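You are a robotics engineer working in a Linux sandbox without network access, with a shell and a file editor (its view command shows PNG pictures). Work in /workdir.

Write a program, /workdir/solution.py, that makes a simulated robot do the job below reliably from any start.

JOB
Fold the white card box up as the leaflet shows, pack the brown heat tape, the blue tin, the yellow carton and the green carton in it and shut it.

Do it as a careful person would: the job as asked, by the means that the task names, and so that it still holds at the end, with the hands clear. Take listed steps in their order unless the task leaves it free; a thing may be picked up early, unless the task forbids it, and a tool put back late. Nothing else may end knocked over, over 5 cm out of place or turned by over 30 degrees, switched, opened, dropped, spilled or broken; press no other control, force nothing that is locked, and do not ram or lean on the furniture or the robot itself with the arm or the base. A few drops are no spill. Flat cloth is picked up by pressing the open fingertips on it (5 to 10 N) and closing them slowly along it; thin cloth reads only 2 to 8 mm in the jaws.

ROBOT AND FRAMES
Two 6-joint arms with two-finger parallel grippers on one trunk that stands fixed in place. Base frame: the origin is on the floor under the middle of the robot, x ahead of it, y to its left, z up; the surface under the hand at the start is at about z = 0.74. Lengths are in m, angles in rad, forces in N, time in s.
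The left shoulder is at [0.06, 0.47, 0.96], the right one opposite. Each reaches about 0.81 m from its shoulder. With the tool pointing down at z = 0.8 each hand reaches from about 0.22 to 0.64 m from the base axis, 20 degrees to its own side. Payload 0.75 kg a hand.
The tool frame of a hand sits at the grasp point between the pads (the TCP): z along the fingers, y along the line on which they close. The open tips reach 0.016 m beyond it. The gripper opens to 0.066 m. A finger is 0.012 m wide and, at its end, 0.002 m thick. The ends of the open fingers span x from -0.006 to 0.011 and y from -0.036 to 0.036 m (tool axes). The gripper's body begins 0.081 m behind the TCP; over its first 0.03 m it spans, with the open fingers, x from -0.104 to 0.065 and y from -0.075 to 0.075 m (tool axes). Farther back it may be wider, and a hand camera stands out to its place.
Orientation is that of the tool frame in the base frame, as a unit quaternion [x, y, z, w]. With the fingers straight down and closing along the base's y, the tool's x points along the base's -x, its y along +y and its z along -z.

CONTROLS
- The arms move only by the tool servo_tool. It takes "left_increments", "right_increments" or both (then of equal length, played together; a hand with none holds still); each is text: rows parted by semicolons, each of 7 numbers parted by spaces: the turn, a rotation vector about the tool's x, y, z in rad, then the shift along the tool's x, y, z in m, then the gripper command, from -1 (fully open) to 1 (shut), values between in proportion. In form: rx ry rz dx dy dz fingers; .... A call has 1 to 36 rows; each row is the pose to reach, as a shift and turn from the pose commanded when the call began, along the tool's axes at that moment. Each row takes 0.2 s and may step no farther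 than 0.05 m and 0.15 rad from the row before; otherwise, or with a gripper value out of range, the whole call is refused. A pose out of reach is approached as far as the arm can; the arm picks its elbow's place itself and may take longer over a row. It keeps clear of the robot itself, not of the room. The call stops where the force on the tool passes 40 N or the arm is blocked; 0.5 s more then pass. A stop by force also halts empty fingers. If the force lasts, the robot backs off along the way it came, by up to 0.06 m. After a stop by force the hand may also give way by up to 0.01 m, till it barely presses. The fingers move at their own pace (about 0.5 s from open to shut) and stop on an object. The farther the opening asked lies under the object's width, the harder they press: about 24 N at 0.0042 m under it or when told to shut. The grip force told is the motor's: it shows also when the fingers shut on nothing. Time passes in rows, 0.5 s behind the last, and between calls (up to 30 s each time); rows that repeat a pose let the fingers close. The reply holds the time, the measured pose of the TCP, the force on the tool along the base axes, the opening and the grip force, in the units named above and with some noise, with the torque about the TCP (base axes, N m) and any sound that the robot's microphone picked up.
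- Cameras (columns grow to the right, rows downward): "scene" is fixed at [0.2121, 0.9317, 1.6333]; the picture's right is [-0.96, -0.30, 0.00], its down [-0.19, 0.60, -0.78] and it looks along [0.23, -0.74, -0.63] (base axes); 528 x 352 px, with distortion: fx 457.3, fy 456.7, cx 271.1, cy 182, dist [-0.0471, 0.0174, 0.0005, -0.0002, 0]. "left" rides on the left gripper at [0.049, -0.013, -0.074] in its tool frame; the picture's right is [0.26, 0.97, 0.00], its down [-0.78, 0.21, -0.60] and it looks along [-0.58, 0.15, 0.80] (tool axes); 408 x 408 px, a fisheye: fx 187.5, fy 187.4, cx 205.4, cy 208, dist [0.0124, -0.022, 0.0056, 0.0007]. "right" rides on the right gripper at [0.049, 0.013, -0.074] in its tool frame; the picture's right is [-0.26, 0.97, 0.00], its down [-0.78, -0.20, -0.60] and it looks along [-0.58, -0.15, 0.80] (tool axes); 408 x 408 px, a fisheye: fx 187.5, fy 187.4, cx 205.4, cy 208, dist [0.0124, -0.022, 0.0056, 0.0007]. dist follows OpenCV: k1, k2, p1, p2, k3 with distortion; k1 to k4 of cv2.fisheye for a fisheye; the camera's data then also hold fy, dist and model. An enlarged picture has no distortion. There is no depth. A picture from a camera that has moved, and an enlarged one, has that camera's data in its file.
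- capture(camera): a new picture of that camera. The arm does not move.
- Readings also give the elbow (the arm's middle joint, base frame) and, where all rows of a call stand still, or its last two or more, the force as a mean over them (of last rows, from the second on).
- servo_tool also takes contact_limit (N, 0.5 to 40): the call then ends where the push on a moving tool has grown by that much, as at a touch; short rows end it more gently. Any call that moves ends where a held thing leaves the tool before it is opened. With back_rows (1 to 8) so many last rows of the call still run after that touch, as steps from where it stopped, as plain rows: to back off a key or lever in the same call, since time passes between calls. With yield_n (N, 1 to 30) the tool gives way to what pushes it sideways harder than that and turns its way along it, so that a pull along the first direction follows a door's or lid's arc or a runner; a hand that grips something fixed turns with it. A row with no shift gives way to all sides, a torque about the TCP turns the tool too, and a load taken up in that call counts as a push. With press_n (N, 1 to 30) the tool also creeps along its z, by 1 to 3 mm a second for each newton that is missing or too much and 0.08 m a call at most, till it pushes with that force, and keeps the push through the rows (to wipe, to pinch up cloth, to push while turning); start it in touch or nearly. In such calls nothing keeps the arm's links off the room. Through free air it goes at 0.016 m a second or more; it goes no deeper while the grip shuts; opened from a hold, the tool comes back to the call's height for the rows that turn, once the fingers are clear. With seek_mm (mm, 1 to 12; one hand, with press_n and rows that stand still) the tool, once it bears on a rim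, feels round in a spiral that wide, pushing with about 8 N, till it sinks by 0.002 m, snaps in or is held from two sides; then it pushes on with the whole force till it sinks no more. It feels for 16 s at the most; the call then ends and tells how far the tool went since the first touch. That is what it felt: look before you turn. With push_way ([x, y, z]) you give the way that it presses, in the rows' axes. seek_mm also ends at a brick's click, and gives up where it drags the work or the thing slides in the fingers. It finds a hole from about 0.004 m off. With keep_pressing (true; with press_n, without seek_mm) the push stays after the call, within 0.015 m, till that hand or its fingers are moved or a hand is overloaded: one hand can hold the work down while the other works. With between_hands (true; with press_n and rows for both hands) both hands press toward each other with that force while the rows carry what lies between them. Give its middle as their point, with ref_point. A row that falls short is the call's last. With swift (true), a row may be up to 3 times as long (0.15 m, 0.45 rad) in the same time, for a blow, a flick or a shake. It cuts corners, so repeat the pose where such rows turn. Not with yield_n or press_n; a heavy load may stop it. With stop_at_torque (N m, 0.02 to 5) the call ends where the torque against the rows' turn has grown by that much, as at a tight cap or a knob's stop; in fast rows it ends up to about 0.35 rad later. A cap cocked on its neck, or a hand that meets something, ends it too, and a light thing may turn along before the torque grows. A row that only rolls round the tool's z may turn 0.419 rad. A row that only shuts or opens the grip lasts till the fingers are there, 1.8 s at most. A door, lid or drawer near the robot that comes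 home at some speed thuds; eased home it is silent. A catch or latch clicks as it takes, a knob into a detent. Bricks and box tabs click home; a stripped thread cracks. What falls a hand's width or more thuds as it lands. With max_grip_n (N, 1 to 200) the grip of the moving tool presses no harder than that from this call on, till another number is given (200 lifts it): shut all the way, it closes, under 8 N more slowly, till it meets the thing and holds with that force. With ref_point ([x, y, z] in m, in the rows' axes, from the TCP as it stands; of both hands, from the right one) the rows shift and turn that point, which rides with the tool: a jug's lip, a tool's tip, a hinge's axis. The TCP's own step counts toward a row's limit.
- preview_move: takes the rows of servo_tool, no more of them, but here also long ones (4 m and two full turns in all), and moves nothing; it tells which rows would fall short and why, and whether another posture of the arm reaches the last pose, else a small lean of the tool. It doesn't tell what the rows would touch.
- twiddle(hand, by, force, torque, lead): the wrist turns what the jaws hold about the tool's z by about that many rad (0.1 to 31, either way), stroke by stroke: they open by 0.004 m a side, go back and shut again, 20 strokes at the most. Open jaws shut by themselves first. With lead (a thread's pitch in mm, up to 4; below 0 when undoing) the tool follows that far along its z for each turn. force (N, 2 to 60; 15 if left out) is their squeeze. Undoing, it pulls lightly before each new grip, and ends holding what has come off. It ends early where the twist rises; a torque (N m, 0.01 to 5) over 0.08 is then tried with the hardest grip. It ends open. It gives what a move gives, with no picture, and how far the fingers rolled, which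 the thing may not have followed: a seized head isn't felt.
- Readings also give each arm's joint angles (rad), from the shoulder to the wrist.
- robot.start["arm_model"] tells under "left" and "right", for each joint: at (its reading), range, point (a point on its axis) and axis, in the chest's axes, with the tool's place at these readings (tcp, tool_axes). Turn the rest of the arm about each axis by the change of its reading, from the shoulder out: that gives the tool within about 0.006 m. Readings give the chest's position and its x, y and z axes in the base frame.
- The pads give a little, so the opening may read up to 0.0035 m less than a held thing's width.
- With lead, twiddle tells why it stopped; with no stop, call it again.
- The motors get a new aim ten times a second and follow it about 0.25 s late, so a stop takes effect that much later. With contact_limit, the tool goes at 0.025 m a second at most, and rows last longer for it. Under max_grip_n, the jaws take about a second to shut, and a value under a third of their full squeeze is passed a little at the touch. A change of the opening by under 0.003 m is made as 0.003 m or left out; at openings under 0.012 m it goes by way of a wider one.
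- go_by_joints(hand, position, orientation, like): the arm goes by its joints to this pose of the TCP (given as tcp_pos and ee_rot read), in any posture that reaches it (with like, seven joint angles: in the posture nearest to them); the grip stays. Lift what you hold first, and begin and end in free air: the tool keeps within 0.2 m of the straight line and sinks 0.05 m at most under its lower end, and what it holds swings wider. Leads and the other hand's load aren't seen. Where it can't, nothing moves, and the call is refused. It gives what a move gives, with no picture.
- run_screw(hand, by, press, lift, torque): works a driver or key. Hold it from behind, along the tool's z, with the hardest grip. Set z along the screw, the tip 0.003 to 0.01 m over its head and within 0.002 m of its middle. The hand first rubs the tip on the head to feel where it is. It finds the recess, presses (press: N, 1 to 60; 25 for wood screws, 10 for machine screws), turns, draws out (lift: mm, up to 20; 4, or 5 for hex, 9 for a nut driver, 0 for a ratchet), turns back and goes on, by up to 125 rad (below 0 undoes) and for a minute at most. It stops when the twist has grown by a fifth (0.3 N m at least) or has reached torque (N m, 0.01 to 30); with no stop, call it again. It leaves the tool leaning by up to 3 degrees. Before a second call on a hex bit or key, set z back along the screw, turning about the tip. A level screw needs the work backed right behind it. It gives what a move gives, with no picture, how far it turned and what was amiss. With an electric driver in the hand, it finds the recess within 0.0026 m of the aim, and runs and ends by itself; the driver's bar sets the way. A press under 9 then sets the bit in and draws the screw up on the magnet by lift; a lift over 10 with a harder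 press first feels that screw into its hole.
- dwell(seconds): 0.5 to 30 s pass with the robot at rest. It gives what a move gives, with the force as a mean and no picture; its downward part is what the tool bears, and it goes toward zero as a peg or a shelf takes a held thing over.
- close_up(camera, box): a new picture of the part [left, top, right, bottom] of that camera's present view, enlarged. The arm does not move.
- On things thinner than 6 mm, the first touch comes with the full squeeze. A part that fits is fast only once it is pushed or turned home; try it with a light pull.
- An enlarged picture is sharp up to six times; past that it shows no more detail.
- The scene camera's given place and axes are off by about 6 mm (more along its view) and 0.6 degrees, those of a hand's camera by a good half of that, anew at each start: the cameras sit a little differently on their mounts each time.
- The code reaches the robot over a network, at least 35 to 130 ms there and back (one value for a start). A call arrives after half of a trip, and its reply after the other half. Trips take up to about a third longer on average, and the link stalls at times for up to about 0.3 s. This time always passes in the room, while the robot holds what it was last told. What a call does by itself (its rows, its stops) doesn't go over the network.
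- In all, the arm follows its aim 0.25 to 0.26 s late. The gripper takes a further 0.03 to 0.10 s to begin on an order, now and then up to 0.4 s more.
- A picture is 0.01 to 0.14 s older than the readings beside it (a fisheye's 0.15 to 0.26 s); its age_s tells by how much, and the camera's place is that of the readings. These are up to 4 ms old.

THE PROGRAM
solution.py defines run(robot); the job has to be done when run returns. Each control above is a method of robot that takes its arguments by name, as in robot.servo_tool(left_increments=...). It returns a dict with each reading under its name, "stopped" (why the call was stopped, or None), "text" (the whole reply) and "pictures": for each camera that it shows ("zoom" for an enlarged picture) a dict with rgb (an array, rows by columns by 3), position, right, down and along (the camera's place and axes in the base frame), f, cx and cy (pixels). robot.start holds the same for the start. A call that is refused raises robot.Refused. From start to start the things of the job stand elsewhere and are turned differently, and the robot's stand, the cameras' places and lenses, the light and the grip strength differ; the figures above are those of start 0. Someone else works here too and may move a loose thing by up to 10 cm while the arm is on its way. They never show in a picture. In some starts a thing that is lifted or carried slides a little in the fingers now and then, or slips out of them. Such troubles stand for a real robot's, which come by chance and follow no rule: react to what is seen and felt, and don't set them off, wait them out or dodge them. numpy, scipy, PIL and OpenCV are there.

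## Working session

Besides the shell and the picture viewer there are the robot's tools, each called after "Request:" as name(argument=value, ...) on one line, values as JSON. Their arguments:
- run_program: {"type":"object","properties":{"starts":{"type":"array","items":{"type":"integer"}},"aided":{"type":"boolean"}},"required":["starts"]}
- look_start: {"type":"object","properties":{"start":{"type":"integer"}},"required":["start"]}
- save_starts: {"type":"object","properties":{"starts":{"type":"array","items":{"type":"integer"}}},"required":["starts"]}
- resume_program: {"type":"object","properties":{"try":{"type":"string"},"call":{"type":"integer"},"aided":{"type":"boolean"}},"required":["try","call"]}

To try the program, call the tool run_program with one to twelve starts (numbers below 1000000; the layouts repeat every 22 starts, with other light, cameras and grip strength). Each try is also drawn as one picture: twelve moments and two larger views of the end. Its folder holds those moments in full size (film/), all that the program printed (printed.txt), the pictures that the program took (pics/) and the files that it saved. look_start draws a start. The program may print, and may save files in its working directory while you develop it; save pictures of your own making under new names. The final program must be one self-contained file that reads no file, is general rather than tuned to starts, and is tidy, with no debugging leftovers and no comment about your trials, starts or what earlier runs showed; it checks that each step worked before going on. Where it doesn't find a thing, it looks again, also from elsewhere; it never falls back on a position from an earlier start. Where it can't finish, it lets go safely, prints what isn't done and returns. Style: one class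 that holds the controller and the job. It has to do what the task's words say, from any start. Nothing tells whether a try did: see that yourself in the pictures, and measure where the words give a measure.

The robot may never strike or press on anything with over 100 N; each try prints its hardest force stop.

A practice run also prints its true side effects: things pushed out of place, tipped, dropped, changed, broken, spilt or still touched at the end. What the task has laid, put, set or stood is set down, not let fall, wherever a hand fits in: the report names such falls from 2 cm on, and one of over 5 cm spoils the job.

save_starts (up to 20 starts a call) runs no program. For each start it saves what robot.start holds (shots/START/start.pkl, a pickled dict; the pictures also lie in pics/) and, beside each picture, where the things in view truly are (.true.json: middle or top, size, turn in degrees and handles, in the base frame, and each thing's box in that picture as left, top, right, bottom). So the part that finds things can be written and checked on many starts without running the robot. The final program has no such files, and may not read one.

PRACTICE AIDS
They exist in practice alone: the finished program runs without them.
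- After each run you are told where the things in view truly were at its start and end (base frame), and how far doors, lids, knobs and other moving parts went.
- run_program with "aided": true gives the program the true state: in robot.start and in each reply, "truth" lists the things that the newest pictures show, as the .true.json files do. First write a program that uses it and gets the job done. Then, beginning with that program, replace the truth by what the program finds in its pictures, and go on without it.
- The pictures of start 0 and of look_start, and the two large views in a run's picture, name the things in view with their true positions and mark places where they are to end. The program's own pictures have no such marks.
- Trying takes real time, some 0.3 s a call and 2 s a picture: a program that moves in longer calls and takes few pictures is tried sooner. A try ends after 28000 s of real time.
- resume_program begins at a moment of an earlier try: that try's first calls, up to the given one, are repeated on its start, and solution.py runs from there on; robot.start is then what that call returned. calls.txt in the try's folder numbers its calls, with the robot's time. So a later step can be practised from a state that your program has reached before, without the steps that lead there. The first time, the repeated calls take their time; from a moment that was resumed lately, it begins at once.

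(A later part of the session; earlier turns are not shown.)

Request:
run_program(starts=[0,2,3,5,8,10,13,18], aided=true)

```text
start 0: the program ran to its end; ended at 1009 s after 523 calls; force stops 0; side effects: none; picture: runs/071_start0/film.png
truly, at the start (base frame, m): white card box middle [0.398, 0.046, 0.741], turned 152.0 degrees; brown heat tape middle [0.617, 0.249, 0.748], turned -152.0 degrees; white card box inside top [0.397, 0.044, 0.743], turned 152.0 degrees; blue tin middle [0.586, 0.148, 0.748], turned -76.0 degrees; yellow carton middle [0.558, -0.007, 0.748], turned 86.0 degrees; green carton middle [0.551, -0.087, 0.748], turned -101.0 degrees; white card box right front ear middle [0.351, 0.174, 0.741], turned to 0.0 degrees (shut 90.0, open 0.0); white card box right lid wing middle [0.235, -0.07, 0.741], turned to 0.0 degrees (shut 90.0, open 0.0); white card box lid middle [0.316, -0.11, 0.741], turned to -0.0 degrees (shut 90.0, open 0.0); white card box right back ear middle [0.267, 0.013, 0.741], turned to 0.0 degrees (shut 90.0, open 0.0); white card box back wall middle [0.356, -0.035, 0.741], turned to -0.0 degrees (shut 90.0, open 0.0); white card box lid flap middle [0.279, -0.182, 0.741], turned to 0.0 degrees (shut 90.0, open 0.0); white card box inner wall middle [0.461, 0.166, 0.741], turned to 0.0 degrees (shut 90.0, open 0.0); white card box wall top middle [0.45, 0.146, 0.741], turned to 0.0 degrees (shut 90.0, open 0.0); white card box front wall middle [0.44, 0.126, 0.741], turned to -0.0 degrees (shut 90.0, open 0.0); white card box right side middle [0.309, 0.093, 0.741], turned to 0.0 degrees (shut 90.0, open 0.0)
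truly, at the end (base frame, m): white card box middle [0.385, 0.073, 0.741], turned 173.0 degrees; white card box inside top [0.384, 0.072, 0.743], turned 173.0 degrees; yellow carton middle [0.351, 0.047, 0.751], turned 83.0 degrees; green carton middle [0.412, 0.042, 0.751], turned -96.0 degrees; foam ring middle [0.367, -0.385, 0.768], turned -90.0 degrees; brass thumb nut middle [0.325, -0.263, 0.773], turned -90.0 degrees; folded pink t-shirt middle [0.451, 0.444, 0.771], turned -89.0 degrees; foam ring middle [0.443, -0.385, 0.768], turned -90.0 degrees; large vacuum sealer middle [0.353, -0.385, 0.758], turned -90.0 degrees; folded grey t-shirt middle [0.448, 0.447, 0.75], turned -91.0 degrees; large sealer lid middle [0.456, -0.385, 0.752], turned to 180.0 degrees (shut 0.0, open 180.0); brass thumb nut middle [0.325, -0.507, 0.773], turned -90.0 degrees; new heater bar middle [0.553, -0.385, 0.746], turned -90.0 degrees; new rubber strip middle [0.598, -0.385, 0.747], turned -90.0 degrees; white card box wall top middle [0.393, 0.141, 0.78], turned to 90.7 degrees (shut 90.0, open 0.0); white card box front wall middle [0.393, 0.145, 0.761], turned to 89.2 degrees (shut 90.0, open 0.0)
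truly, parts that move: white card box right front ear turns from 90 (shut) to 0 (open) degrees: 0 at the start, -28 to 165.4 on the way, 89.5 at the end; white card box right lid wing turns from 90 (shut) to 0 (open) degrees: 0 at the start, 0 to 172 on the way, 90 at the end; white card box lid turns from 90 (shut) to 0 (open) degrees: -0 at the start, -0.4 to 93.6 on the way, 93.6 at the end; white card box right back ear turns from 90 (shut) to 0 (open) degrees: 0 at the start, -27.9 to 164.4 on the way, 89.2 at the end; white card box back wall turns from 90 (shut) to 0 (open) degrees: -0 at the start, -0.3 to 91.3 on the way, 86.7 at the end; white card box lid flap turns from 90 (shut) to 0 (open) degrees: 0 at the start, 0 to 129.3 on the way, 84.7 at the end; white card box inner wall turns from 90 (shut) to 0 (open) degrees: 0 at the start, 0 to 110.8 on the way, 89.2 at the end; white card box wall top turns from 90 (shut) to 0 (open) degrees: 0 at the start, 0 to 97.3 on the way, 90.7 at the end
shutting the lid: the box is not where it was
shutting the lid: the box is not where it was
FAIL stage 6 Trouble('shutting the lid did not work')

start 2: the program ran to its end; ended at 1112 s after 565 calls; force stops 1, the hardest at 56 N; side effects: none; picture: runs/071_start2/film.png
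truly, at the start (base frame, m): white card box middle [0.352, 0.134, 0.741], turned 164.0 degrees; brown heat tape middle [0.574, 0.191, 0.748], turned -129.0 degrees; white card box inside top [0.352, 0.132, 0.743], turned 164.0 degrees; blue tin middle [0.549, 0.085, 0.748], turned -55.0 degrees; yellow carton middle [0.557, -0.015, 0.748], turned -149.0 degrees; green carton middle [0.562, -0.1, 0.748], turned 28.0 degrees; white card box front wall middle [0.377, 0.221, 0.741], turned to -0.0 degrees (shut 90.0, open 0.0); white card box wall top middle [0.384, 0.243, 0.741], turned to 0.0 degrees (shut 90.0, open 0.0); white card box inner wall middle [0.39, 0.264, 0.741], turned to 0.0 degrees (shut 90.0, open 0.0); white card box right front ear middle [0.281, 0.25, 0.741], turned to 0.0 degrees (shut 90.0, open 0.0); brass thumb nut middle [0.275, -0.507, 0.773], turned -90.0 degrees; white card box right side middle [0.256, 0.162, 0.741], turned to 0.0 degrees (shut 90.0, open 0.0); white card box left front ear middle [0.474, 0.194, 0.741], turned to 0.0 degrees (shut 90.0, open 0.0); white card box left side middle [0.449, 0.106, 0.741], turned to 0.0 degrees (shut 90.0, open 0.0); white card box back wall middle [0.327, 0.047, 0.741], turned to -0.0 degrees (shut 90.0, open 0.0); white card box right back ear middle [0.231, 0.075, 0.741], turned to 0.0 degrees (shut 90.0, open 0.0)
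truly, at the end (base frame, m): white card box middle [0.376, 0.043, 0.742], turned 175.0 degrees; brown heat tape middle [0.574, 0.191, 0.748], turned -129.0 degrees; white card box inside top [0.376, 0.041, 0.743], turned 175.0 degrees; blue tin middle [0.549, 0.085, 0.748], turned -55.0 degrees; yellow carton middle [0.557, -0.015, 0.748], turned -149.0 degrees; green carton middle [0.562, -0.1, 0.748], turned 28.0 degrees; white card box inner wall middle [0.387, 0.177, 0.742], turned to -0.2 degrees (shut 90.0, open 0.0); white card box wall top middle [0.385, 0.155, 0.742], turned to 0.9 degrees (shut 90.0, open 0.0); white card box front wall middle [0.383, 0.133, 0.742], turned to -0.0 degrees (shut 90.0, open 0.0); white card box left front ear middle [0.441, 0.105, 0.762], turned to 91.7 degrees (shut 90.0, open 0.0); white card box right front ear middle [0.325, 0.114, 0.759], turned to 92.5 degrees (shut 90.0, open 0.0); foam ring middle [0.393, -0.385, 0.768], turned -90.0 degrees; foam ring middle [0.317, -0.385, 0.768], turned -90.0 degrees; large sealer lid middle [0.406, -0.385, 0.752], turned to 180.0 degrees (shut 0.0, open 180.0); white card box left side middle [0.459, 0.036, 0.761], turned to 86.5 degrees (shut 90.0, open 0.0); white card box right side middle [0.296, 0.049, 0.761], turned to 92.5 degrees (shut 90.0, open 0.0)
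truly, parts that move: white card box front wall turns from 90 (shut) to 0 (open) degrees: -0 at the start, -0.2 to 1.1 on the way, -0 at the end; white card box wall top turns from 90 (shut) to 0 (open) degrees: 0 at the start, -0.1 to 1 on the way, 0.9 at the end; white card box inner wall turns from 90 (shut) to 0 (open) degrees: 0 at the start, -0.2 to 0 on the way, -0.2 at the end; white card box right front ear turns from 90 (shut) to 0 (open) degrees: 0 at the start, -71.5 to 168.8 on the way, 92.5 at the end; white card box right side turns from 90 (shut) to 0 (open) degrees: 0 at the start, -0.3 to 158.3 on the way, 92.5 at the end; white card box left front ear turns from 90 (shut) to 0 (open) degrees: 0 at the start, -29.5 to 167.3 on the way, 91.7 at the end; white card box left side turns from 90 (shut) to 0 (open) degrees: 0 at the start, 0 to 146.9 on the way, 86.5 at the end; white card box back wall turns from 90 (shut) to 0 (open) degrees: -0 at the start, -0.4 to 0.6 on the way, -0 at the end
folding the back ear-: a move fell short
folding the back ear-: the box is not where it was
folding the front ear-: stopped in row 5 (left hand): the force on the tool passed its limit at 56 N (the readings are from after the stop); the commanded pose is now the measured one
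FAIL stage 3 Trouble('lifting the inner panel did not work')

start 3: the program ran to its end; ended at 794 s after 396 calls; force stops 0; side effects: none; picture: runs/071_start3/film.png
truly, at the start (base frame, m): white card box middle [0.328, 0.158, 0.741], turned -169.0 degrees; brown heat tape middle [0.544, 0.257, 0.748], turned -73.0 degrees; white card box inside top [0.328, 0.157, 0.743], turned -169.0 degrees; blue tin middle [0.514, 0.136, 0.748], turned -29.0 degrees; yellow carton middle [0.548, 0.042, 0.748], turned 96.0 degrees; green carton middle [0.522, -0.09, 0.748], turned 74.0 degrees; white card box left front ear middle [0.408, 0.268, 0.741], turned to 0.0 degrees (shut 90.0, open 0.0); white card box front wall middle [0.31, 0.247, 0.741], turned to -0.0 degrees (shut 90.0, open 0.0); white card box left side middle [0.426, 0.178, 0.741], turned to 0.0 degrees (shut 90.0, open 0.0); white card box wall top middle [0.305, 0.269, 0.741], turned to 0.0 degrees (shut 90.0, open 0.0); white card box inner wall middle [0.301, 0.291, 0.741], turned to 0.0 degrees (shut 90.0, open 0.0); white card box left back ear middle [0.444, 0.09, 0.741], turned to 0.0 degrees (shut 90.0, open 0.0); white card box right front ear middle [0.211, 0.228, 0.741], turned to -0.0 degrees (shut 90.0, open 0.0); white card box back wall middle [0.346, 0.069, 0.741], turned to -0.0 degrees (shut 90.0, open 0.0); folded pink t-shirt middle [0.401, 0.444, 0.771], turned -89.0 degrees; white card box right side middle [0.229, 0.138, 0.741], turned to 0.0 degrees (shut 90.0, open 0.0)
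truly, at the end (base frame, m): white card box middle [0.374, 0.06, 0.742], turned 175.0 degrees; brown heat tape middle [0.544, 0.257, 0.748], turned -73.0 degrees; white card box inside top [0.374, 0.059, 0.743], turned 175.0 degrees; blue tin middle [0.552, 0.137, 0.748], turned -29.0 degrees; yellow carton middle [0.548, 0.042, 0.748], turned 96.0 degrees; green carton middle [0.541, -0.093, 0.748], turned 74.0 degrees; folded pink t-shirt middle [0.401, 0.444, 0.771], turned -89.0 degrees; foam ring middle [0.393, -0.385, 0.768], turned -90.0 degrees; folded grey t-shirt middle [0.398, 0.447, 0.75], turned -91.0 degrees; foam ring middle [0.317, -0.385, 0.768], turned -90.0 degrees; large sealer lid middle [0.406, -0.385, 0.752], turned to 180.0 degrees (shut 0.0, open 180.0); large vacuum sealer middle [0.303, -0.385, 0.758], turned -90.0 degrees; brass thumb nut middle [0.275, -0.263, 0.773], turned -90.0 degrees; new heater bar middle [0.503, -0.385, 0.746], turned -90.0 degrees; white card box lid flap middle [0.35, -0.196, 0.742], turned to 0.3 degrees (shut 90.0, open 0.0); new rubber strip middle [0.548, -0.385, 0.747], turned -90.0 degrees
truly, parts that move: white card box left front ear turns from 90 (shut) to 0 (open) degrees: 0 at the start, -27.7 to 164.6 on the way, 89.5 at the end; white card box front wall turns from 90 (shut) to 0 (open) degrees: -0 at the start, -0.2 to 0.2 on the way, 0.1 at the end; white card box left side turns from 90 (shut) to 0 (open) degrees: 0 at the start, -0.3 to 145.9 on the way, 86.6 at the end; white card box wall top turns from 90 (shut) to 0 (open) degrees: 0 at the start, 0 to 55.8 on the way, 27.3 at the end; white card box inner wall turns from 90 (shut) to 0 (open) degrees: 0 at the start, -0.2 to 14.8 on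 the way, 1.3 at the end; white card box left back ear turns from 90 (shut) to 0 (open) degrees: 0 at the start, -27.7 to 157.6 on the way, 85.8 at the end; white card box right front ear turns from 90 (shut) to 0 (open) degrees: -0 at the start, -37.4 to 161.4 on the way, 87.9 at the end; white card box back wall turns from 90 (shut) to 0 (open) degrees: -0 at the start, -0.3 to 0.4 on the way, -0 at the end
lifting the inner panel: the box is not where it was
lifting the inner panel: the box is not where it was
lifting the inner panel: the box is not where it was
lifting the inner panel: the box is not where it was
FAIL stage 3 Trouble('lifting the inner panel did not work')

start 5: the program ran to its end; ended at 920 s after 466 calls; force stops 3, the hardest at 46 N; side effects: none; picture: runs/071_start5/film.png
truly, at the start (base frame, m): white card box middle [0.387, 0.117, 0.741], turned 172.0 degrees; brown heat tape middle [0.576, 0.212, 0.748], turned -169.0 degrees; white card box inside top [0.387, 0.115, 0.743], turned 172.0 degrees; blue tin middle [0.576, 0.119, 0.748], turned -124.0 degrees; yellow carton middle [0.582, -0.018, 0.748], turned -59.0 degrees; green carton middle [0.568, -0.123, 0.748], turned -132.0 degrees; white card box lid middle [0.363, -0.058, 0.741], turned to 0.0 degrees (shut 90.0, open 0.0); white card box right lid wing middle [0.272, -0.048, 0.741], turned to 0.0 degrees (shut 90.0, open 0.0); white card box lid flap middle [0.352, -0.138, 0.741], turned to 0.0 degrees (shut 90.0, open 0.0); white card box back wall middle [0.374, 0.027, 0.741], turned to -0.0 degrees (shut 90.0, open 0.0); white card box left lid wing middle [0.453, -0.073, 0.741], turned to 0.0 degrees (shut 90.0, open 0.0); white card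 box right back ear middle [0.275, 0.042, 0.741], turned to 0.0 degrees (shut 90.0, open 0.0); white card box left back ear middle [0.474, 0.014, 0.741], turned to 0.0 degrees (shut 90.0, open 0.0); white card box right side middle [0.287, 0.131, 0.741], turned to 0.0 degrees (shut 90.0, open 0.0); white card box left side middle [0.487, 0.103, 0.741], turned to 0.0 degrees (shut 90.0, open 0.0); white card box right front ear middle [0.3, 0.222, 0.741], turned to 0.0 degrees (shut 90.0, open 0.0)
truly, at the end (base frame, m): white card box middle [0.384, 0.043, 0.741], turned 173.0 degrees; brown heat tape middle [0.576, 0.212, 0.748], turned -169.0 degrees; white card box inside top [0.384, 0.041, 0.743], turned 173.0 degrees; blue tin middle [0.576, 0.119, 0.748], turned -124.0 degrees; yellow carton middle [0.582, -0.018, 0.748], turned -59.0 degrees; green carton middle [0.568, -0.123, 0.748], turned -132.0 degrees; brass thumb nut middle [0.325, -0.313, 0.773], turned -90.0 degrees; folded pink t-shirt middle [0.451, 0.394, 0.771], turned -89.0 degrees; folded grey t-shirt middle [0.448, 0.397, 0.75], turned -91.0 degrees; foam ring middle [0.367, -0.435, 0.768], turned -90.0 degrees; foam ring middle [0.443, -0.435, 0.768], turned -90.0 degrees; large vacuum sealer middle [0.353, -0.435, 0.758], turned -90.0 degrees; white card box lid flap middle [0.355, -0.213, 0.742], turned to 0.3 degrees (shut 90.0, open 0.0); large sealer lid middle [0.456, -0.435, 0.752], turned to 180.0 degrees (shut 0.0, open 180.0); white card box lid middle [0.364, -0.132, 0.742], turned to -0.0 degrees (shut 90.0, open 0.0); white card box left lid wing middle [0.454, -0.145, 0.742], turned to 0.3 degrees (shut 90.0, open 0.0)
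truly, parts that move: white card box lid turns from 90 (shut) to 0 (open) degrees: 0 at the start, -0.1 to 0.2 on the way, -0 at the end; white card box right lid wing turns from 90 (shut) to 0 (open) degrees: 0 at the start, 0 to 0.5 on the way, 0.4 at the end; white card box lid flap turns from 90 (shut) to 0 (open) degrees: 0 at the start, 0 to 0.3 on the way, 0.3 at the end; white card box back wall turns from 90 (shut) to 0 (open) degrees: -0 at the start, -0.3 to 0.6 on the way, 0 at the end; white card box left lid wing turns from 90 (shut) to 0 (open) degrees: 0 at the start, 0 to 0.4 on the way, 0.3 at the end; white card box right back ear turns from 90 (shut) to 0 (open) degrees: 0 at the start, -27 to 167.2 on the way, 91.4 at the end; white card box left back ear turns from 90 (shut) to 0 (open) degrees: 0 at the start, -28.3 to 158.2 on the way, 86 at the end; white card box right side turns from 90 (shut) to 0 (open) degrees: 0 at the start, 0 to 145.6 on the way, 85.2 at the end
rolling the front wall over: stopped in row 6 (left hand): the force on the tool passed its limit at 42 N (the readings are from after the stop); the commanded pose is now the measured one
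rolling the front wall over: stopped in row 7 (left hand): the force on the tool passed its limit at 46 N (the readings are from after the stop); the commanded pose is now the measured one
rolling the front wall over: stopped in row 6 (left hand): the force on the tool passed its limit at 44 N (the readings are from after the stop); the commanded pose is now the measured one
FAIL stage 3 Trouble('rolling the front wall over did not work')

start 8: the program ran to its end; ended at 1060 s after 520 calls; force stops 0; side effects: spares box is still touched; picture: runs/071_start8/film.png
truly, at the start (base frame, m): white card box middle [0.435, 0.117, 0.741], turned 156.0 degrees; brown heat tape middle [0.598, 0.202, 0.748], turned -114.0 degrees; white card box inside top [0.435, 0.116, 0.743], turned 156.0 degrees; blue tin middle [0.609, 0.037, 0.748], turned 74.0 degrees; yellow carton middle [0.551, -0.046, 0.748], turned -96.0 degrees; green carton middle [0.657, -0.188, 0.748], turned -66.0 degrees; white card box right side middle [0.343, 0.159, 0.741], turned to 0.0 degrees (shut 90.0, open 0.0); white card box right back ear middle [0.307, 0.076, 0.741], turned to 0.0 degrees (shut 90.0, open 0.0); white card box right front ear middle [0.381, 0.242, 0.741], turned to 0.0 degrees (shut 90.0, open 0.0); white card box lid flap middle [0.33, -0.117, 0.741], turned to 0.0 degrees (shut 90.0, open 0.0); white card box back wall middle [0.398, 0.035, 0.741], turned to -0.0 degrees (shut 90.0, open 0.0); white card box lid middle [0.363, -0.043, 0.741], turned to 0.0 degrees (shut 90.0, open 0.0); brass thumb nut middle [0.325, -0.313, 0.773], turned -90.0 degrees; white card box right lid wing middle [0.279, -0.008, 0.741], turned to 0.0 degrees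 (shut 90.0, open 0.0); white card box front wall middle [0.473, 0.2, 0.741], turned to -0.0 degrees (shut 90.0, open 0.0); white card box left lid wing middle [0.445, -0.083, 0.741], turned to 0.0 degrees (shut 90.0, open 0.0)
truly, at the end (base frame, m): white card box middle [0.385, 0.05, 0.741], turned 174.0 degrees; brown heat tape middle [0.598, 0.202, 0.748], turned -114.0 degrees; white card box inside top [0.384, 0.048, 0.743], turned 174.0 degrees; blue tin middle [0.609, 0.037, 0.748], turned 74.0 degrees; yellow carton middle [0.551, -0.046, 0.748], turned -96.0 degrees; green carton middle [0.657, -0.188, 0.748], turned -66.0 degrees; white card box back wall middle [0.376, -0.04, 0.741], turned to 0.2 degrees (shut 90.0, open 0.0); white card box right back ear middle [0.317, -0.012, 0.762], turned to 89.7 degrees (shut 90.0, open 0.0); white card box left back ear middle [0.438, -0.025, 0.761], turned to 87.6 degrees (shut 90.0, open 0.0); white card box left front ear middle [0.45, 0.113, 0.762], turned to 88.1 degrees (shut 90.0, open 0.0); white card box right side middle [0.302, 0.058, 0.761], turned to 85.7 degrees (shut 90.0, open 0.0); white card box right front ear middle [0.332, 0.124, 0.762], turned to 89.8 degrees (shut 90.0, open 0.0); white card box front wall middle [0.394, 0.14, 0.742], turned to -0.0 degrees (shut 90.0, open 0.0); white card box left side middle [0.467, 0.042, 0.761], turned to 86.9 degrees (shut 90.0, open 0.0); white card box inner wall middle [0.398, 0.181, 0.755], turned to 5.9 degrees (shut 90.0, open 0.0); white card box wall top middle [0.396, 0.162, 0.743], turned to 26.4 degrees (shut 90.0, open 0.0)
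truly, parts that move: white card box right side turns from 90 (shut) to 0 (open) degrees: 0 at the start, 0 to 146.7 on the way, 85.7 at the end; white card box right back ear turns from 90 (shut) to 0 (open) degrees: 0 at the start, -28.8 to 164.4 on the way, 89.7 at the end; white card box right front ear turns from 90 (shut) to 0 (open) degrees: 0 at the start, -28.9 to 164.6 on the way, 89.8 at the end; white card box lid flap turns from 90 (shut) to 0 (open) degrees: 0 at the start, 0 to 0.4 on the way, 0.4 at the end; white card box back wall turns from 90 (shut) to 0 (open) degrees: -0 at the start, -0.2 to 0.6 on the way, 0.2 at the end; white card box lid turns from 90 (shut) to 0 (open) degrees: 0 at the start, -0.1 to 0.1 on the way, -0.1 at the end; white card box right lid wing turns from 90 (shut) to 0 (open) degrees: 0 at the start, 0 to 0.4 on the way, 0.3 at the end; white card box front wall turns from 90 (shut) to 0 (open) degrees: -0 at the start, -0.2 to 1 on the way, -0 at the end
lifting the inner panel: the box is not where it was
lifting the inner panel: the box is not where it was
lifting the inner panel: the box is not where it was
lifting the inner panel: the box is not where it was
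lifting the inner panel: the box is not where it was
lifting the inner panel: the box is not where it was
lifting the inner panel: the box is not where it was
FAIL stage 3 Trouble('rolling the front wall over did not work')

start 10: the program ran to its end; ended at 630 s after 339 calls; force stops 1, the hardest at 41 N; side effects: spares box is still touched; picture: runs/071_start10/film.png
truly, at the start (base frame, m): white card box middle [0.394, 0.066, 0.741], turned 160.0 degrees; brown heat tape middle [0.608, 0.216, 0.748], turned -92.0 degrees; white card box inside top [0.393, 0.064, 0.743], turned 160.0 degrees; blue tin middle [0.611, 0.055, 0.748], turned -40.0 degrees; yellow carton middle [0.581, -0.036, 0.748], turned -8.0 degrees; green carton middle [0.598, -0.166, 0.748], turned 141.0 degrees; white card box lid middle [0.332, -0.1, 0.741], turned to 0.0 degrees (shut 90.0, open 0.0); white card box back wall middle [0.362, -0.019, 0.741], turned to -0.0 degrees (shut 90.0, open 0.0); white card box left lid wing middle [0.417, -0.134, 0.741], turned to 0.0 degrees (shut 90.0, open 0.0); white card box lid flap middle [0.304, -0.175, 0.741], turned to 0.0 degrees (shut 90.0, open 0.0); white card box right lid wing middle [0.246, -0.07, 0.741], turned to 0.0 degrees (shut 90.0, open 0.0); white card box left back ear middle [0.457, -0.054, 0.741], turned to 0.0 degrees (shut 90.0, open 0.0); white card box right back ear middle [0.269, 0.016, 0.741], turned to 0.0 degrees (shut 90.0, open 0.0); white card box right front ear middle [0.332, 0.187, 0.741], turned to 0.0 degrees (shut 90.0, open 0.0); brass thumb nut middle [0.325, -0.313, 0.773], turned -90.0 degrees; white card box wall top middle [0.434, 0.172, 0.741], turned to 0.0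 degrees (shut 90.0, open 0.0)
truly, at the end (base frame, m): white card box middle [0.385, 0.052, 0.741], turned 174.0 degrees; brown heat tape middle [0.608, 0.216, 0.748], turned -92.0 degrees; white card box inside top [0.385, 0.051, 0.743], turned 174.0 degrees; blue tin middle [0.611, 0.055, 0.748], turned -40.0 degrees; yellow carton middle [0.581, -0.036, 0.748], turned -8.0 degrees; green carton middle [0.598, -0.166, 0.748], turned 141.0 degrees; white card box back wall middle [0.375, -0.038, 0.741], turned to 0.2 degrees (shut 90.0, open 0.0); white card box right back ear middle [0.318, -0.01, 0.76], turned to 88.2 degrees (shut 90.0, open 0.0); white card box inner wall middle [0.396, 0.158, 0.783], turned to 34.3 degrees (shut 90.0, open 0.0); white card box left back ear middle [0.437, -0.024, 0.761], turned to 85.7 degrees (shut 90.0, open 0.0); white card box wall top middle [0.396, 0.159, 0.762], turned to 35.5 degrees (shut 90.0, open 0.0); white card box front wall middle [0.394, 0.141, 0.75], turned to 27.0 degrees (shut 90.0, open 0.0); white card box right side middle [0.304, 0.061, 0.761], turned to 90.8 degrees (shut 90.0, open 0.0); white card box right front ear middle [0.335, 0.127, 0.76], turned to 88.6 degrees (shut 90.0, open 0.0); white card box left side middle [0.466, 0.043, 0.761], turned to 88.1 degrees (shut 90.0, open 0.0); white card box left front ear middle [0.45, 0.113, 0.761], turned to 91.2 degrees (shut 90.0, open 0.0)
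truly, parts that move: white card box lid turns from 90 (shut) to 0 (open) degrees: 0 at the start, -0.5 to 0.3 on the way, -0 at the end; white card box back wall turns from 90 (shut) to 0 (open) degrees: -0 at the start, -0.1 to 2 on the way, 0.2 at the end; white card box left lid wing turns from 90 (shut) to 0 (open) degrees: 0 at the start, 0 to 0.3 on the way, 0.3 at the end; white card box lid flap turns from 90 (shut) to 0 (open) degrees: 0 at the start, 0 to 0.2 on the way, 0.2 at the end; white card box right lid wing turns from 90 (shut) to 0 (open) degrees: 0 at the start, 0 to 0.3 on the way, 0.3 at the end; white card box left back ear turns from 90 (shut) to 0 (open) degrees: 0 at the start, -34.5 to 157 on the way, 85.7 at the end; white card box right back ear turns from 90 (shut) to 0 (open) degrees: 0 at the start, -55.9 to 161.7 on the way, 88.2 at the end; white card box right front ear turns from 90 (shut) to 0 (open) degrees: 0 at the start, -56 to 161.8 on the way, 88.6 at the end
rolling the front wall over: stopped in row 5 (left hand): the force on the tool passed its limit at 41 N (the readings are from after the stop); the commanded pose is now the measured one
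FAIL stage 3 Trouble('rolling the front wall over did not work')

start 13: the program ran to its end; ended at 937 s after 500 calls; force stops 0; side effects: none; picture: runs/071_start13/film.png
truly, at the start (base frame, m): white card box middle [0.352, 0.128, 0.741], turned 172.0 degrees; brown heat tape middle [0.521, 0.224, 0.748], turned 13.0 degrees; white card box inside top [0.352, 0.126, 0.743], turned 172.0 degrees; blue tin middle [0.553, 0.105, 0.748], turned -129.0 degrees; yellow carton middle [0.51, -0.017, 0.748], turned 174.0 degrees; green carton middle [0.525, -0.091, 0.748], turned -91.0 degrees; white card box lid flap middle [0.318, -0.127, 0.741], turned to 0.0 degrees (shut 90.0, open 0.0); white card box lid middle [0.328, -0.047, 0.741], turned to 0.0 degrees (shut 90.0, open 0.0); white card box left lid wing middle [0.418, -0.061, 0.741], turned to 0.0 degrees (shut 90.0, open 0.0); white card box right lid wing middle [0.238, -0.037, 0.741], turned to 0.0 degrees (shut 90.0, open 0.0); brass thumb nut middle [0.275, -0.313, 0.773], turned -90.0 degrees; white card box back wall middle [0.34, 0.038, 0.741], turned to -0.0 degrees (shut 90.0, open 0.0); white card box left back ear middle [0.44, 0.025, 0.741], turned to 0.0 degrees (shut 90.0, open 0.0); white card box right back ear middle [0.241, 0.053, 0.741], turned to 0.0 degrees (shut 90.0, open 0.0); white card box front wall middle [0.365, 0.218, 0.741], turned to -0.0 degrees (shut 90.0, open 0.0); white card box wall top middle [0.368, 0.24, 0.741], turned to 0.0 degrees (shut 90.0, open 0.0)
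truly, at the end (base frame, m): white card box middle [0.378, 0.072, 0.741], turned 176.0 degrees; white card box inside top [0.378, 0.07, 0.743], turned 176.0 degrees; blue tin middle [0.411, 0.097, 0.751], turned -148.0 degrees; yellow carton middle [0.345, 0.04, 0.751], turned 86.0 degrees; green carton middle [0.407, 0.038, 0.751], turned -95.0 degrees; folded pink t-shirt middle [0.401, 0.394, 0.771], turned -89.0 degrees; folded grey t-shirt middle [0.398, 0.397, 0.75], turned -91.0 degrees; brass thumb nut middle [0.275, -0.313, 0.773], turned -90.0 degrees; foam ring middle [0.393, -0.435, 0.768], turned -90.0 degrees; foam ring middle [0.317, -0.435, 0.768], turned -90.0 degrees; large sealer lid middle [0.406, -0.435, 0.752], turned to 180.0 degrees (shut 0.0, open 180.0); large vacuum sealer middle [0.303, -0.435, 0.758], turned -90.0 degrees; new heater bar middle [0.503, -0.435, 0.746], turned -90.0 degrees; new rubber strip middle [0.548, -0.435, 0.747], turned -90.0 degrees; brass thumb nut middle [0.275, -0.557, 0.773], turned -90.0 degrees; white card box wall top middle [0.383, 0.14, 0.78], turned to 90.3 degrees (shut 90.0, open 0.0)
truly, parts that move: white card box lid flap turns from 90 (shut) to 0 (open) degrees: 0 at the start, -0.3 to 130.3 on the way, 85.6 at the end; white card box lid turns from 90 (shut) to 0 (open) degrees: 0 at the start, -0.3 to 93.7 on the way, 93.5 at the end; white card box left lid wing turns from 90 (shut) to 0 (open) degrees: 0 at the start, -0.4 to 172 on the way, 94.7 at the end; white card box right lid wing turns from 90 (shut) to 0 (open) degrees: 0 at the start, -0.5 to 172 on the way, 89.5 at the end; white card box back wall turns from 90 (shut) to 0 (open) degrees: -0 at the start, -0.3 to 90.7 on the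 way, 86.7 at the end; white card box left back ear turns from 90 (shut) to 0 (open) degrees: 0 at the start, -29.5 to 159.8 on the way, 89.2 at the end; white card box right back ear turns from 90 (shut) to 0 (open) degrees: 0 at the start, -27.9 to 161.4 on the way, 89.2 at the end; white card box front wall turns from 90 (shut) to 0 (open) degrees: -0 at the start, -0.3 to 90.9 on the way, 89.2 at the end

start 18: the program ran to its end; ended at 857 s after 439 calls; force stops 0; side effects: none; picture: runs/071_start18/film.png
truly, at the start (base frame, m): white card box middle [0.318, 0.023, 0.741], turned -174.0 degrees; brown heat tape middle [0.543, 0.113, 0.748], turned 85.0 degrees; white card box inside top [0.318, 0.021, 0.743], turned -174.0 degrees; blue tin middle [0.547, -0.08, 0.748], turned -9.0 degrees; yellow carton middle [0.498, 0.007, 0.748], turned 21.0 degrees; green carton middle [0.493, -0.179, 0.748], turned 95.0 degrees; white card box lid middle [0.337, -0.152, 0.741], turned to 0.0 degrees (shut 90.0, open 0.0); white card box back wall middle [0.328, -0.067, 0.741], turned to -0.0 degrees (shut 90.0, open 0.0); white card box right lid wing middle [0.247, -0.165, 0.741], turned to 0.0 degrees (shut 90.0, open 0.0); white card box lid flap middle [0.346, -0.233, 0.741], turned to 0.0 degrees (shut 90.0, open 0.0); white card box left lid wing middle [0.428, -0.145, 0.741], turned to 0.0 degrees (shut 90.0, open 0.0); white card box right back ear middle [0.228, -0.077, 0.741], turned to 0.0 degrees (shut 90.0, open 0.0); white card box front wall middle [0.308, 0.113, 0.741], turned to -0.0 degrees (shut 90.0, open 0.0); white card box wall top middle [0.306, 0.135, 0.741], turned to 0.0 degrees (shut 90.0, open 0.0);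 white card box right front ear middle [0.208, 0.103, 0.741], turned to 0.0 degrees (shut 90.0, open 0.0); white card box inner wall middle [0.304, 0.157, 0.741], turned to 0.0 degrees (shut 90.0, open 0.0)
truly, at the end (base frame, m): white card box middle [0.38, 0.109, 0.742], turned -175.0 degrees; brown heat tape middle [0.543, 0.113, 0.748], turned 85.0 degrees; white card box inside top [0.38, 0.107, 0.743], turned -175.0 degrees; blue tin middle [0.533, -0.072, 0.748], turned -31.0 degrees; yellow carton middle [0.54, 0.006, 0.748], turned 21.0 degrees; green carton middle [0.518, -0.183, 0.748], turned 94.0 degrees; white card box right lid wing middle [0.305, -0.077, 0.742], turned to 0.3 degrees (shut 90.0, open 0.0); white card box lid middle [0.395, -0.067, 0.741], turned to 0.1 degrees (shut 90.0, open 0.0); white card box lid flap middle [0.402, -0.147, 0.742], turned to 0.4 degrees (shut 90.0, open 0.0); folded pink t-shirt middle [0.351, 0.394, 0.771], turned -89.0 degrees; white card box right back ear middle [0.326, 0.036, 0.761], turned to 89.4 degrees (shut 90.0, open 0.0); folded grey t-shirt middle [0.348, 0.397, 0.75], turned -91.0 degrees; white card box back wall middle [0.388, 0.018, 0.742], turned to -0.1 degrees (shut 90.0, open 0.0); white card box left lid wing middle [0.486, -0.061, 0.742], turned to 0.4 degrees (shut 90.0, open 0.0); white card box right side middle [0.298, 0.102, 0.761], turned to 89.0 degrees (shut 90.0, open 0.0); white card box left back ear middle [0.445, 0.044, 0.76], turned to 85.8 degrees (shut 90.0, open 0.0)
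truly, parts that move: white card box lid turns from 90 (shut) to 0 (open) degrees: 0 at the start, -0.2 to 0.2 on the way, 0.1 at the end; white card box back wall turns from 90 (shut) to 0 (open) degrees: -0 at the start, -0.4 to 0.7 on the way, -0.1 at the end; white card box right lid wing turns from 90 (shut) to 0 (open) degrees: 0 at the start, -0.5 to 0.8 on the way, 0.3 at the end; white card box lid flap turns from 90 (shut) to 0 (open) degrees: 0 at the start, 0 to 0.4 on the way, 0.4 at the end; white card box left lid wing turns from 90 (shut) to 0 (open) degrees: 0 at the start, 0 to 0.4 on the way, 0.4 at the end; white card box right back ear turns from 90 (shut) to 0 (open) degrees: 0 at the start, -42.3 to 163.6 on the way, 89.4 at the end; white card box front wall turns from 90 (shut) to 0 (open) degrees: -0 at the start, -0.3 to 90.8 on the way, 89.2 at the end; white card box wall top turns from 90 (shut) to 0 (open) degrees: 0 at the start, 0 to 97.8 on the way, 91.5 at the end
FAIL stage 4 Trouble('lifting the wing- panel did not work')
```

```bash
cd /workdir; python3 dev/sum.py 071
```

```text
== 071_start0 | s-:14 s+:13 top:19 w-:19 w+:10 flap:18
    #66 drift l 1.3 mm 0.36 deg; <room 68>; #95 drift r 1.7 mm 0.20 deg; #119 back ear+ -18/T-1; #158 drift r 1.3 mm 0.32 deg; <sides 158>; #181 drift r 2.7 mm 0.49 deg; #208 drift r 1.5 mm 0.37 deg; <ears 208>; #216 top 0/T7; #216 inner 21/T12; #219 top 0/T7; #219 inner 20/T12; #231 top 2/T8; <wall 259>; #271 drift r 1.3 mm 0.26 deg; #297 drift l 2.2 mm 0.08 deg; #323 drift l 1.4 mm 0.37 deg; #331 flap 38/T18; #334 flap 37/T18; <lid 382>; #460 drift l 1.4 mm 0.27 deg; #479 drift r 2.1 mm 0.55 deg; <packing 479>; #503 drift r 3.0 mm 0.48 deg; #505 lid 64/T94; #507 lid 64/T94; #507 wing+ 90/T96; #507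 bring_lid FAILED; #512 lid 64/T94; #514 drift l 1.5 mm 0.28 deg; #516 lid 64/T94; #516 wing+ 90/T96; #516 bring_lid FAILED; #521 lid 64/T94; <end 523>
    PR: shutting the lid: the box is not where it was // shutting the lid: the box is not where it was // FAIL stage 6 Trouble('shutting the lid did not work')
== 071_start10 | s-:15 s+:5 s+:15 top:17
    #24 drift r 2.5 mm 0.12 deg; #48 drift r 2.0 mm 0.59 deg; <room 48>; #117 back ear+ -11/T-4; #121 drift l 3.0 mm 0.36 deg; #123 drift r 2.9 mm 0.64 deg; #126 back ear+ -11/T-4; #131 back ear+ -10/T-4; #133 drift l 2.9 mm 0.29 deg; #135 drift r 2.1 mm 0.35 deg; <sides 166>; #168 drift l 1.5 mm 0.17 deg; #187 drift l 3.1 mm 0.36 deg; #216 drift r 2.1 mm 0.06 deg; <ears 216>; #224 top 0/T11; #224 inner 18/T6; #227 top 0/T11; #227 inner 18/T6; #239 top 2/T11; #239 inner 14/T6; #253 inner 53/T62; #279 top 45/T22; #279 inner 43/T62; #283 drift l 1.6 mm 0.23 deg; #285 drift r 2.2 mm 0.18 deg; #288 top 45/T22; #288 inner 42/T62; #293 top 45/T23; #293 inner 43/T62; #295 drift l 4.1 mm 0.48 deg; #297 drift r 2.4 mm 0.20 deg; #299 inner 42/T62; #305 STOP until, roll_front, move l passed its limit at 41 N (the readings are from ; #309 drift l 2.3 mm 0.40 deg; #311 drift r 2.6 mm 0.50 deg; #313 top 51/T33; #313 inner 46/T62; #315 drift l 1.3 mm 0.21 deg; #317 inner 44/T62; #331 STOP until, roll_front, move  the tool; the commanded pose is now the measured ; #334 STOP until, roll_front, move the tool; the commanded pose is now the measured o; <end 339>
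    PR: rolling the front wall over: stopped in row 5 (left hand): the force on the tool passed its limit at 41 N  // FAIL stage 3 Trouble('rolling the front wall over did not work')
== 071_start13 | s-:13 s+:0 s+:14 top:14 w-:0 w-:0 w-:17 w+:0 w+:0 w+:10 flap:2 flap:19
    #24 drift r 3.4 mm 0.37 deg; #39 drift l 3.7 mm 0.07 deg; #58 drift l 2.5 mm 0.37 deg; #60 drift r 3.2 mm 0.27 deg; <room 60>; #87 drift r 2.8 mm 0.18 deg; #117 back ear+ -15/T-1; #144 drift r 2.9 mm 0.36 deg; <sides 144>; #146 drift l 4.0 mm 0.05 deg; #167 drift r 4.7 mm 0.24 deg; #194 drift r 6.6 mm 0.16 deg; <ears 194>; #202 top 0/T8; #202 inner 16/T6; #205 top 0/T8; #205 inner 16/T6; #217 top 2/T10; #217 inner 14/T8; #240 drift l 3.8 mm 0.24 deg; <wall 240>; #250 drift l 6.3 mm 0.13 deg; #252 drift r 3.3 mm 0.21 deg; #290 drift l 2.8 mm 0.23 deg; #328 drift l 2.1 mm 0.41 deg; #336 flap -33/T2; #342 flap 52/T19; #345 flap 51/T19; #371 drift l 2.9 mm 0.44 deg; #381 drift l 2.0 mm 0.38 deg; #383 drift r 4.9 mm 0.51 deg; <lid 396>; #398 drift r 6.1 mm 0.36 deg; #456 drift l 2.6 mm 0.34 deg; #473 drift r 4.9 mm 0.30 deg; <packing 473>; #496 drift r 3.6 mm 0.33 deg; #498 lid 74/T94; <box 498>; #500 drift l 2.2 mm 0.08 deg; <end 500>
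== 071_start18 | s-:0 s-:0 s-:10 s+:0 s+:0 s+:6 s+:14 top:15 w-:0 w-:0 w-:0 w-:0 w-:0 w-:0 w-:0 w-:0 w-:0 w-:0
    #65 drift l 3.0 mm 0.60 deg; <room 67>; #135 drift l 2.1 mm 0.47 deg; #177 back ear+ -17/T-3; #183 drift r 1.3 mm 0.24 deg; #186 back ear+ -17/T-3; #191 back ear+ -16/T-3; #193 drift l 1.5 mm 0.28 deg; #195 drift r 2.0 mm 0.29 deg; #198 back ear+ -15/T-3; #211 back ear+ -16/T-3; #226 drift r 1.3 mm 0.31 deg; <sides 226>; #228 drift l 1.4 mm 0.40 deg; #238 side+ 94/T82; #240 side+ 92/T82; #251 side+ 91/T82; #255 side+ 90/T82; #276 drift r 1.7 mm 0.38 deg; <ears 276>; #284 top 0/T6; #284 inner 17/T9; #287 top 0/T6; #287 inner 17/T9; #299 top 1/T7; <wall 323>; #341 drift l 1.5 mm 0.17 deg; #343 drift r 2.8 mm 0.23 deg; #378 drift r 1.6 mm 0.19 deg; #388 drift l 1.4 mm 0.17 deg; #390 drift r 1.8 mm 0.28 deg; #413 drift r 1.9 mm 0.50 deg; #423 drift l 1.6 mm 0.29 deg; <end 439>
    PR: FAIL stage 4 Trouble('lifting the wing- panel did not work')
== 071_start2 | s-:0 s-:0 s-:0 s-:0 s-:14 s+:2 s+:0 s+:4 s+:0 s+:0 s+:0 s+:12 top:0 top:0 top:0 top:0 top:0 top:0 top:0 top:0 top:0 top:0
    #48 drift r 1.5 mm 0.25 deg; <room 48>; #71 drift l 1.4 mm 0.27 deg; #97 drift l 1.4 mm 0.37 deg; #133 drift l 1.3 mm 0.27 deg; #186 drift r 1.3 mm 0.30 deg; #221 drift r 1.5 mm 0.24 deg; #232 drift l 1.5 mm 0.25 deg; #250 drift l 1.3 mm 0.12 deg; #252 drift r 1.6 mm 0.42 deg; #289 drift r 2.1 mm 0.25 deg; <sides 328>; #344 drift l 1.9 mm 0.29 deg; #346 drift r 1.6 mm 0.26 deg; #356 drift l 1.8 mm 0.24 deg; #365 short (row 4: the arm would meet the robot's body; short by 0.01 m and 0.0 rad); #369 drift l 1.6 mm 0.38 deg; #371 drift r 10.8 mm 0.21 deg; #385 back ear- 84/T95; #385 fold_ear FAILED; #389 drift l 1.6 mm 0.45 deg; #391 drift r 3.4 mm 0.56 deg; #408 STOP <lambda>, fold_ear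, move l passed its limit at 56 N (the readings are from ; #412 drift l 3.8 mm 0.99 deg; #414 drift r 6.0 mm 2.37 deg; #418 drift l 2.1 mm 0.73 deg; #444 drift l 1.9 mm 0.21 deg; #446 drift r 1.4 mm 0.27 deg; #461 drift r 2.3 mm 0.27 deg; <ears 461>; #490 drift l 1.9 mm 0.30 deg; #502 drift r 1.6 mm 0.13 deg; <end 565>
    PR: folding the back ear-: a move fell short // folding the back ear-: the box is not where it was // folding the front ear-: stopped in row 5 (left hand): the force on the tool passed its limit at 56 N  // FAIL stage 3 Trouble('lifting the inner panel did not work')
== 071_start3 | s-:15 s+:0 s+:0 s+:11 top:0 top:11 top:17 top:21 top:23 top:26 top:28 top:29
    #24 drift r 2.6 mm 0.47 deg; #38 drift l 2.3 mm 0.40 deg; #66 drift l 2.7 mm 0.41 deg; #68 drift r 4.8 mm 0.61 deg; <room 68>; #95 drift r 4.0 mm 0.48 deg; #112 drift l 1.9 mm 0.34 deg; #130 drift l 1.5 mm 0.16 deg; #132 drift r 2.1 mm 0.13 deg; #171 drift r 2.9 mm 0.27 deg; <sides 171>; #173 drift l 3.0 mm 0.24 deg; #192 drift l 2.1 mm 0.24 deg; #194 drift r 2.4 mm 0.49 deg; #218 drift l 2.0 mm 0.33 deg; #220 drift r 4.2 mm 0.45 deg; #230 drift l 1.7 mm 0.32 deg; #232 drift r 2.0 mm 0.26 deg; #243 drift r 2.6 mm 0.41 deg; <ears 243>; #257 top 0/T11; #257 inner 41/T0; #260 top 0/T11; #260 inner 40/T0; #272 front 21/T-0; #272 top -4/T11; #272 inner 8/T0; #276 drift l 3.2 mm 0.26 deg; #278 drift r 2.1 mm 0.30 deg; #281 front 21/T-0; #281 top -4/T11; #286 front 20/T0; #286 top -4/T11; #290 drift r 1.8 mm 0.19 deg; #292 front 20/T0; #292 top -4/T11; #292 inner 8/T0; #292 lever_up FAILED; #301 front 17/T0; #301 top -1/T11; #301 inner -16/T0; #307 front 16/T-0; #307 top -0/T17; #307 inner -20/T0; #313 front 16/T-0; #313 top 0/T20; #313 inner -21/T1; #319 front 16/T-0; #319 top 0/T22; #319 inner -22/T1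; #322 drift l 1.9 mm 0.36 deg; #325 front 16/T-0; #325 top 1/T22; #325 inner -22/T1; #330 front 16/T0; #330 top 1/T22; #330 inner -22/T1; #332 drift l 1.4 mm 0.21 deg; #336 front 16/T0; #336 top 1/T22; #336 inner -22/T1; #342 front 16/T-0; #342 top 1/T25; #342 inner -25/T1; #348 front 16/T-0; #348 top 2/T27; #348 inner -26/T1; #354 front 16/T-0; #354 top 2/T28; #354 inner -28/T1; #357 drift l 2.0 mm 0.38 deg; #360 front 15/T-0; #360 top 2/T28; #360 inner -28/T1; #365 front 15/T0; #365 top 2/T27; #365 inner -28/T1; #369 drift r 1.9 mm 0.25 deg; #371 front 15/T0; #371 top 2/T27; #371 inner -28/T1; #371 lever_up FAILED; #374 drift l 1.5 mm 0.33 deg; #378 drift l 1.5 mm 0.08 deg; #380 front 15/T0; #380 top 2/T27; #380 inner -21/T1; #380 lever_up FAILED; #383 drift l 2.5 mm 0.29 deg; #387 drift l 3.9 mm 0.40 deg; #389 front 15/T0; #389 top 3/T27; #389 inner -22/T1; #389 lever_up FAILED; #392 drift l 1.8 mm 0.23 deg; #396 drift l 1.5 mm 0.26 deg; <end 396>
    PR: lifting the inner panel: the box is not where it was // lifting the inner panel: the box is not where it was // lifting the inner panel: the box is not where it was // lifting the inner panel: the box is not where it was // FAIL stage 3 Trouble('lifting the inner panel did not work')
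== 071_start5 | s-:0 s-:14 s+:2 s+:4 s+:1 s+:4 s+:0 s+:1 s+:0 s+:0 s+:5 s+:14 top:0 top:0 top:16
    #24 drift r 1.7 mm 0.36 deg; #38 drift l 3.1 mm 0.13 deg; #40 drift r 1.4 mm 0.21 deg; <room 40>; #73 drift r 6.7 mm 0.71 deg; #96 drift l 2.3 mm 0.22 deg; #108 drift r 3.6 mm 0.70 deg; #125 drift l 1.8 mm 0.19 deg; #143 drift l 2.9 mm 0.25 deg; #145 drift r 3.7 mm 0.39 deg; #156 drift l 1.9 mm 0.30 deg; #166 drift l 1.4 mm 0.33 deg; #168 drift r 1.8 mm 0.06 deg; #185 drift l 1.9 mm 0.21 deg; #195 drift l 1.7 mm 0.42 deg; #227 back ear+ -12/T-1; #231 drift l 1.7 mm 0.22 deg; #233 drift r 2.2 mm 0.23 deg; #236 back ear+ -12/T-1; #241 back ear+ -12/T-1; #245 drift r 1.4 mm 0.22 deg; #248 back ear+ -11/T-1; #285 back ear+ -20/T-13; #288 drift r 2.1 mm 0.05 deg; <sides 288>; #290 drift l 2.2 mm 0.27 deg; #309 drift l 3.1 mm 0.22 deg; #311 drift r 3.2 mm 0.37 deg; #338 drift r 3.5 mm 0.32 deg; <ears 338>; #355 drift l 1.9 mm 0.17 deg; #365 drift l 2.8 mm 0.32 deg; #367 drift r 1.3 mm 0.02 deg; #375 top 0/T10; #375 inner 20/T6; #378 top 0/T10; #378 inner 19/T6; #390 top 0/T10; #390 inner 14/T6; #420 STOP until, roll_front, move l passed its limit at 42 N (the readings are from ; #424 drift l 2.6 mm 0.29 deg; #426 drift r 3.5 mm 0.69 deg; #428 inner 49/T55; #430 drift l 1.5 mm 0.59 deg; #438 STOP until, roll_front, move l passed its limit at 46 N (the readings are from ; #442 drift l 2.7 mm 0.35 deg; #444 drift r 2.0 mm 0.72 deg; #446 inner 47/T55; #448 drift l 2.6 mm 0.42 deg; #450 inner 47/T55; #456 STOP until, roll_front, move l passed its limit at 44 N (the readings are from ; #460 drift l 1.9 mm 0.50 deg; #462 drift r 3.0 mm 0.66 deg; #464 inner 48/T55; <end 466>
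    PR: rolling the front wall over: stopped in row 6 (left hand): the force on the tool passed its limit at 42 N  // rolling the front wall over: stopped in row 7 (left hand): the force on the tool passed its limit at 46 N  // rolling the front wall over: stopped in row 6 (left hand): the force on the tool passed its limit at 44 N  // FAIL stage 3 Trouble('rolling the front wall over did not work')
== 071_start8 | s-:0 s-:12 s+:0 s+:0 s+:0 s+:0 s+:0 s+:12 top:16 top:24 top:21 top:28 top:29 top:30 top:30 top:30 top:33
    #46 drift l 3.3 mm 0.59 deg; #48 drift r 1.9 mm 0.21 deg; <room 48>; #81 drift r 1.6 mm 0.22 deg; #84 drift l 2.4 mm 0.40 deg; #94 drift l 2.9 mm 0.51 deg; #96 drift r 3.3 mm 0.08 deg; #131 drift r 2.2 mm 0.35 deg; #142 drift l 1.8 mm 0.17 deg; #152 drift l 2.1 mm 0.35 deg; #154 drift r 1.9 mm 0.76 deg; #188 drift l 1.8 mm 0.29 deg; #200 drift l 2.0 mm 0.20 deg; #202 drift r 2.1 mm 0.19 deg; <sides 221>; #223 drift l 2.4 mm 0.14 deg; #242 drift l 2.7 mm 0.24 deg; #244 drift r 1.9 mm 0.53 deg; #271 drift r 1.4 mm 0.41 deg; <ears 271>; #279 top 0/T11; #279 inner 35/T5; #282 top 0/T11; #282 inner 35/T5; #294 front 23/T0; #294 top -3/T11; #296 front 23/T0; #296 top -3/T11; #296 lever_up FAILED; #300 drift l 2.2 mm 0.23 deg; #302 drift r 4.8 mm 0.10 deg; #304 front 20/T0; #308 front 19/T0; #308 top -0/T11; #308 inner -19/T5; #314 front 19/T-0; #314 top 0/T18; #314 inner -26/T6; #320 front 19/T-0; #320 top 0/T18; #320 inner -26/T6; #325 front 19/T0; #325 top 1/T18; #327 drift l 2.4 mm 0.52 deg; #329 drift r 3.2 mm 0.45 deg; #331 front 19/T0; #331 top 0/T18; #331 inner -26/T6; #337 front 19/T-0; #337 top 0/T16; #337 stroke FAILED; #340 drift l 2.4 mm 0.29 deg; #342 front 18/T-0; #344 drift l 3.1 mm 0.47 deg; #346 front 18/T-0; #346 top 1/T16; #346 inner -21/T5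; #352 front 18/T-0; #352 top 1/T22; #352 inner -28/T6; #358 front 18/T-0; #358 top 1/T23; #358 stroke FAILED; #361 drift l 2.7 mm 0.39 deg; #363 front 18/T-0; #363 inner -29/T6; #365 drift l 3.0 mm 0.21 deg; #368 front 18/T-0; #368 top 1/T23; #368 inner -29/T6; #373 front 18/T0; #373 top 1/T22; #373 inner -29/T6; #375 drift l 1.3 mm 0.31 deg; #377 drift r 3.4 mm 0.22 deg; #379 front 18/T0; #379 top 1/T22; #379 inner -29/T6; #385 front 18/T-0; #385 top 1/T24; #385 stroke FAILED; #388 drift l 2.4 mm 0.39 deg; #390 inner -24/T6; #392 drift l 1.7 mm 0.50 deg; #394 front 18/T-0; #394 top 1/T24; #394 inner -24/T6; #394 lever_up FAILED; #397 drift l 1.5 mm 0.38 deg; #399 inner -24/T6; #403 front 18/T-0; #403 top 1/T24; #403 inner -25/T6; #409 front 18/T-0; #409 top 1/T24; #409 inner -30/T6; #415 front 18/T-0; #415 top 1/T24; #415 stroke FAILED; #420 front 18/T-0; #420 inner -29/T6; #422 drift l 2.2 mm 0.36 deg; #425 front 18/T-0; #425 top 2/T24; #425 inner -29/T6; #430 front 18/T0; #430 top 2/T24; #430 inner -29/T6; #432 drift l 1.8 mm 0.41 deg; #434 drift r 2.2 mm 0.34 deg; #436 front 18/T0; #436 top 2/T24; #436 inner -30/T6; #442 front 18/T-0; #442 top 2/T27; #442 stroke FAILED; #445 drift l 1.6 mm 0.07 deg; #447 inner 20/T6; #452 front 18/T-0; #452 top 2/T27; #452 inner 20/T6; #464 front 26/T0; #464 top 0/T27; #478 front 36/T1; #478 top 61/T26; #478 inner 70/T6; #492 front 36/T-0; #492 top 61/T26; #492 inner 70/T6; #506 front 35/T-0; #506 top 61/T26; #506 inner 70/T6; #520 front 36/T-0; #520 top 61/T26; #520 inner 67/T6; <end 520>
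    PR: lifting the inner panel: the box is not where it was // lifting the inner panel: the box is not where it was // lifting the inner panel: the box is not where it was // lifting the inner panel: the box is not where it was // lifting the inner panel: the box is not where it was // lifting the inner panel: the box is not where it was // lifting the inner panel: the box is not where it was // FAIL stage 3 Trouble('rolling the front wall over did not work')
```

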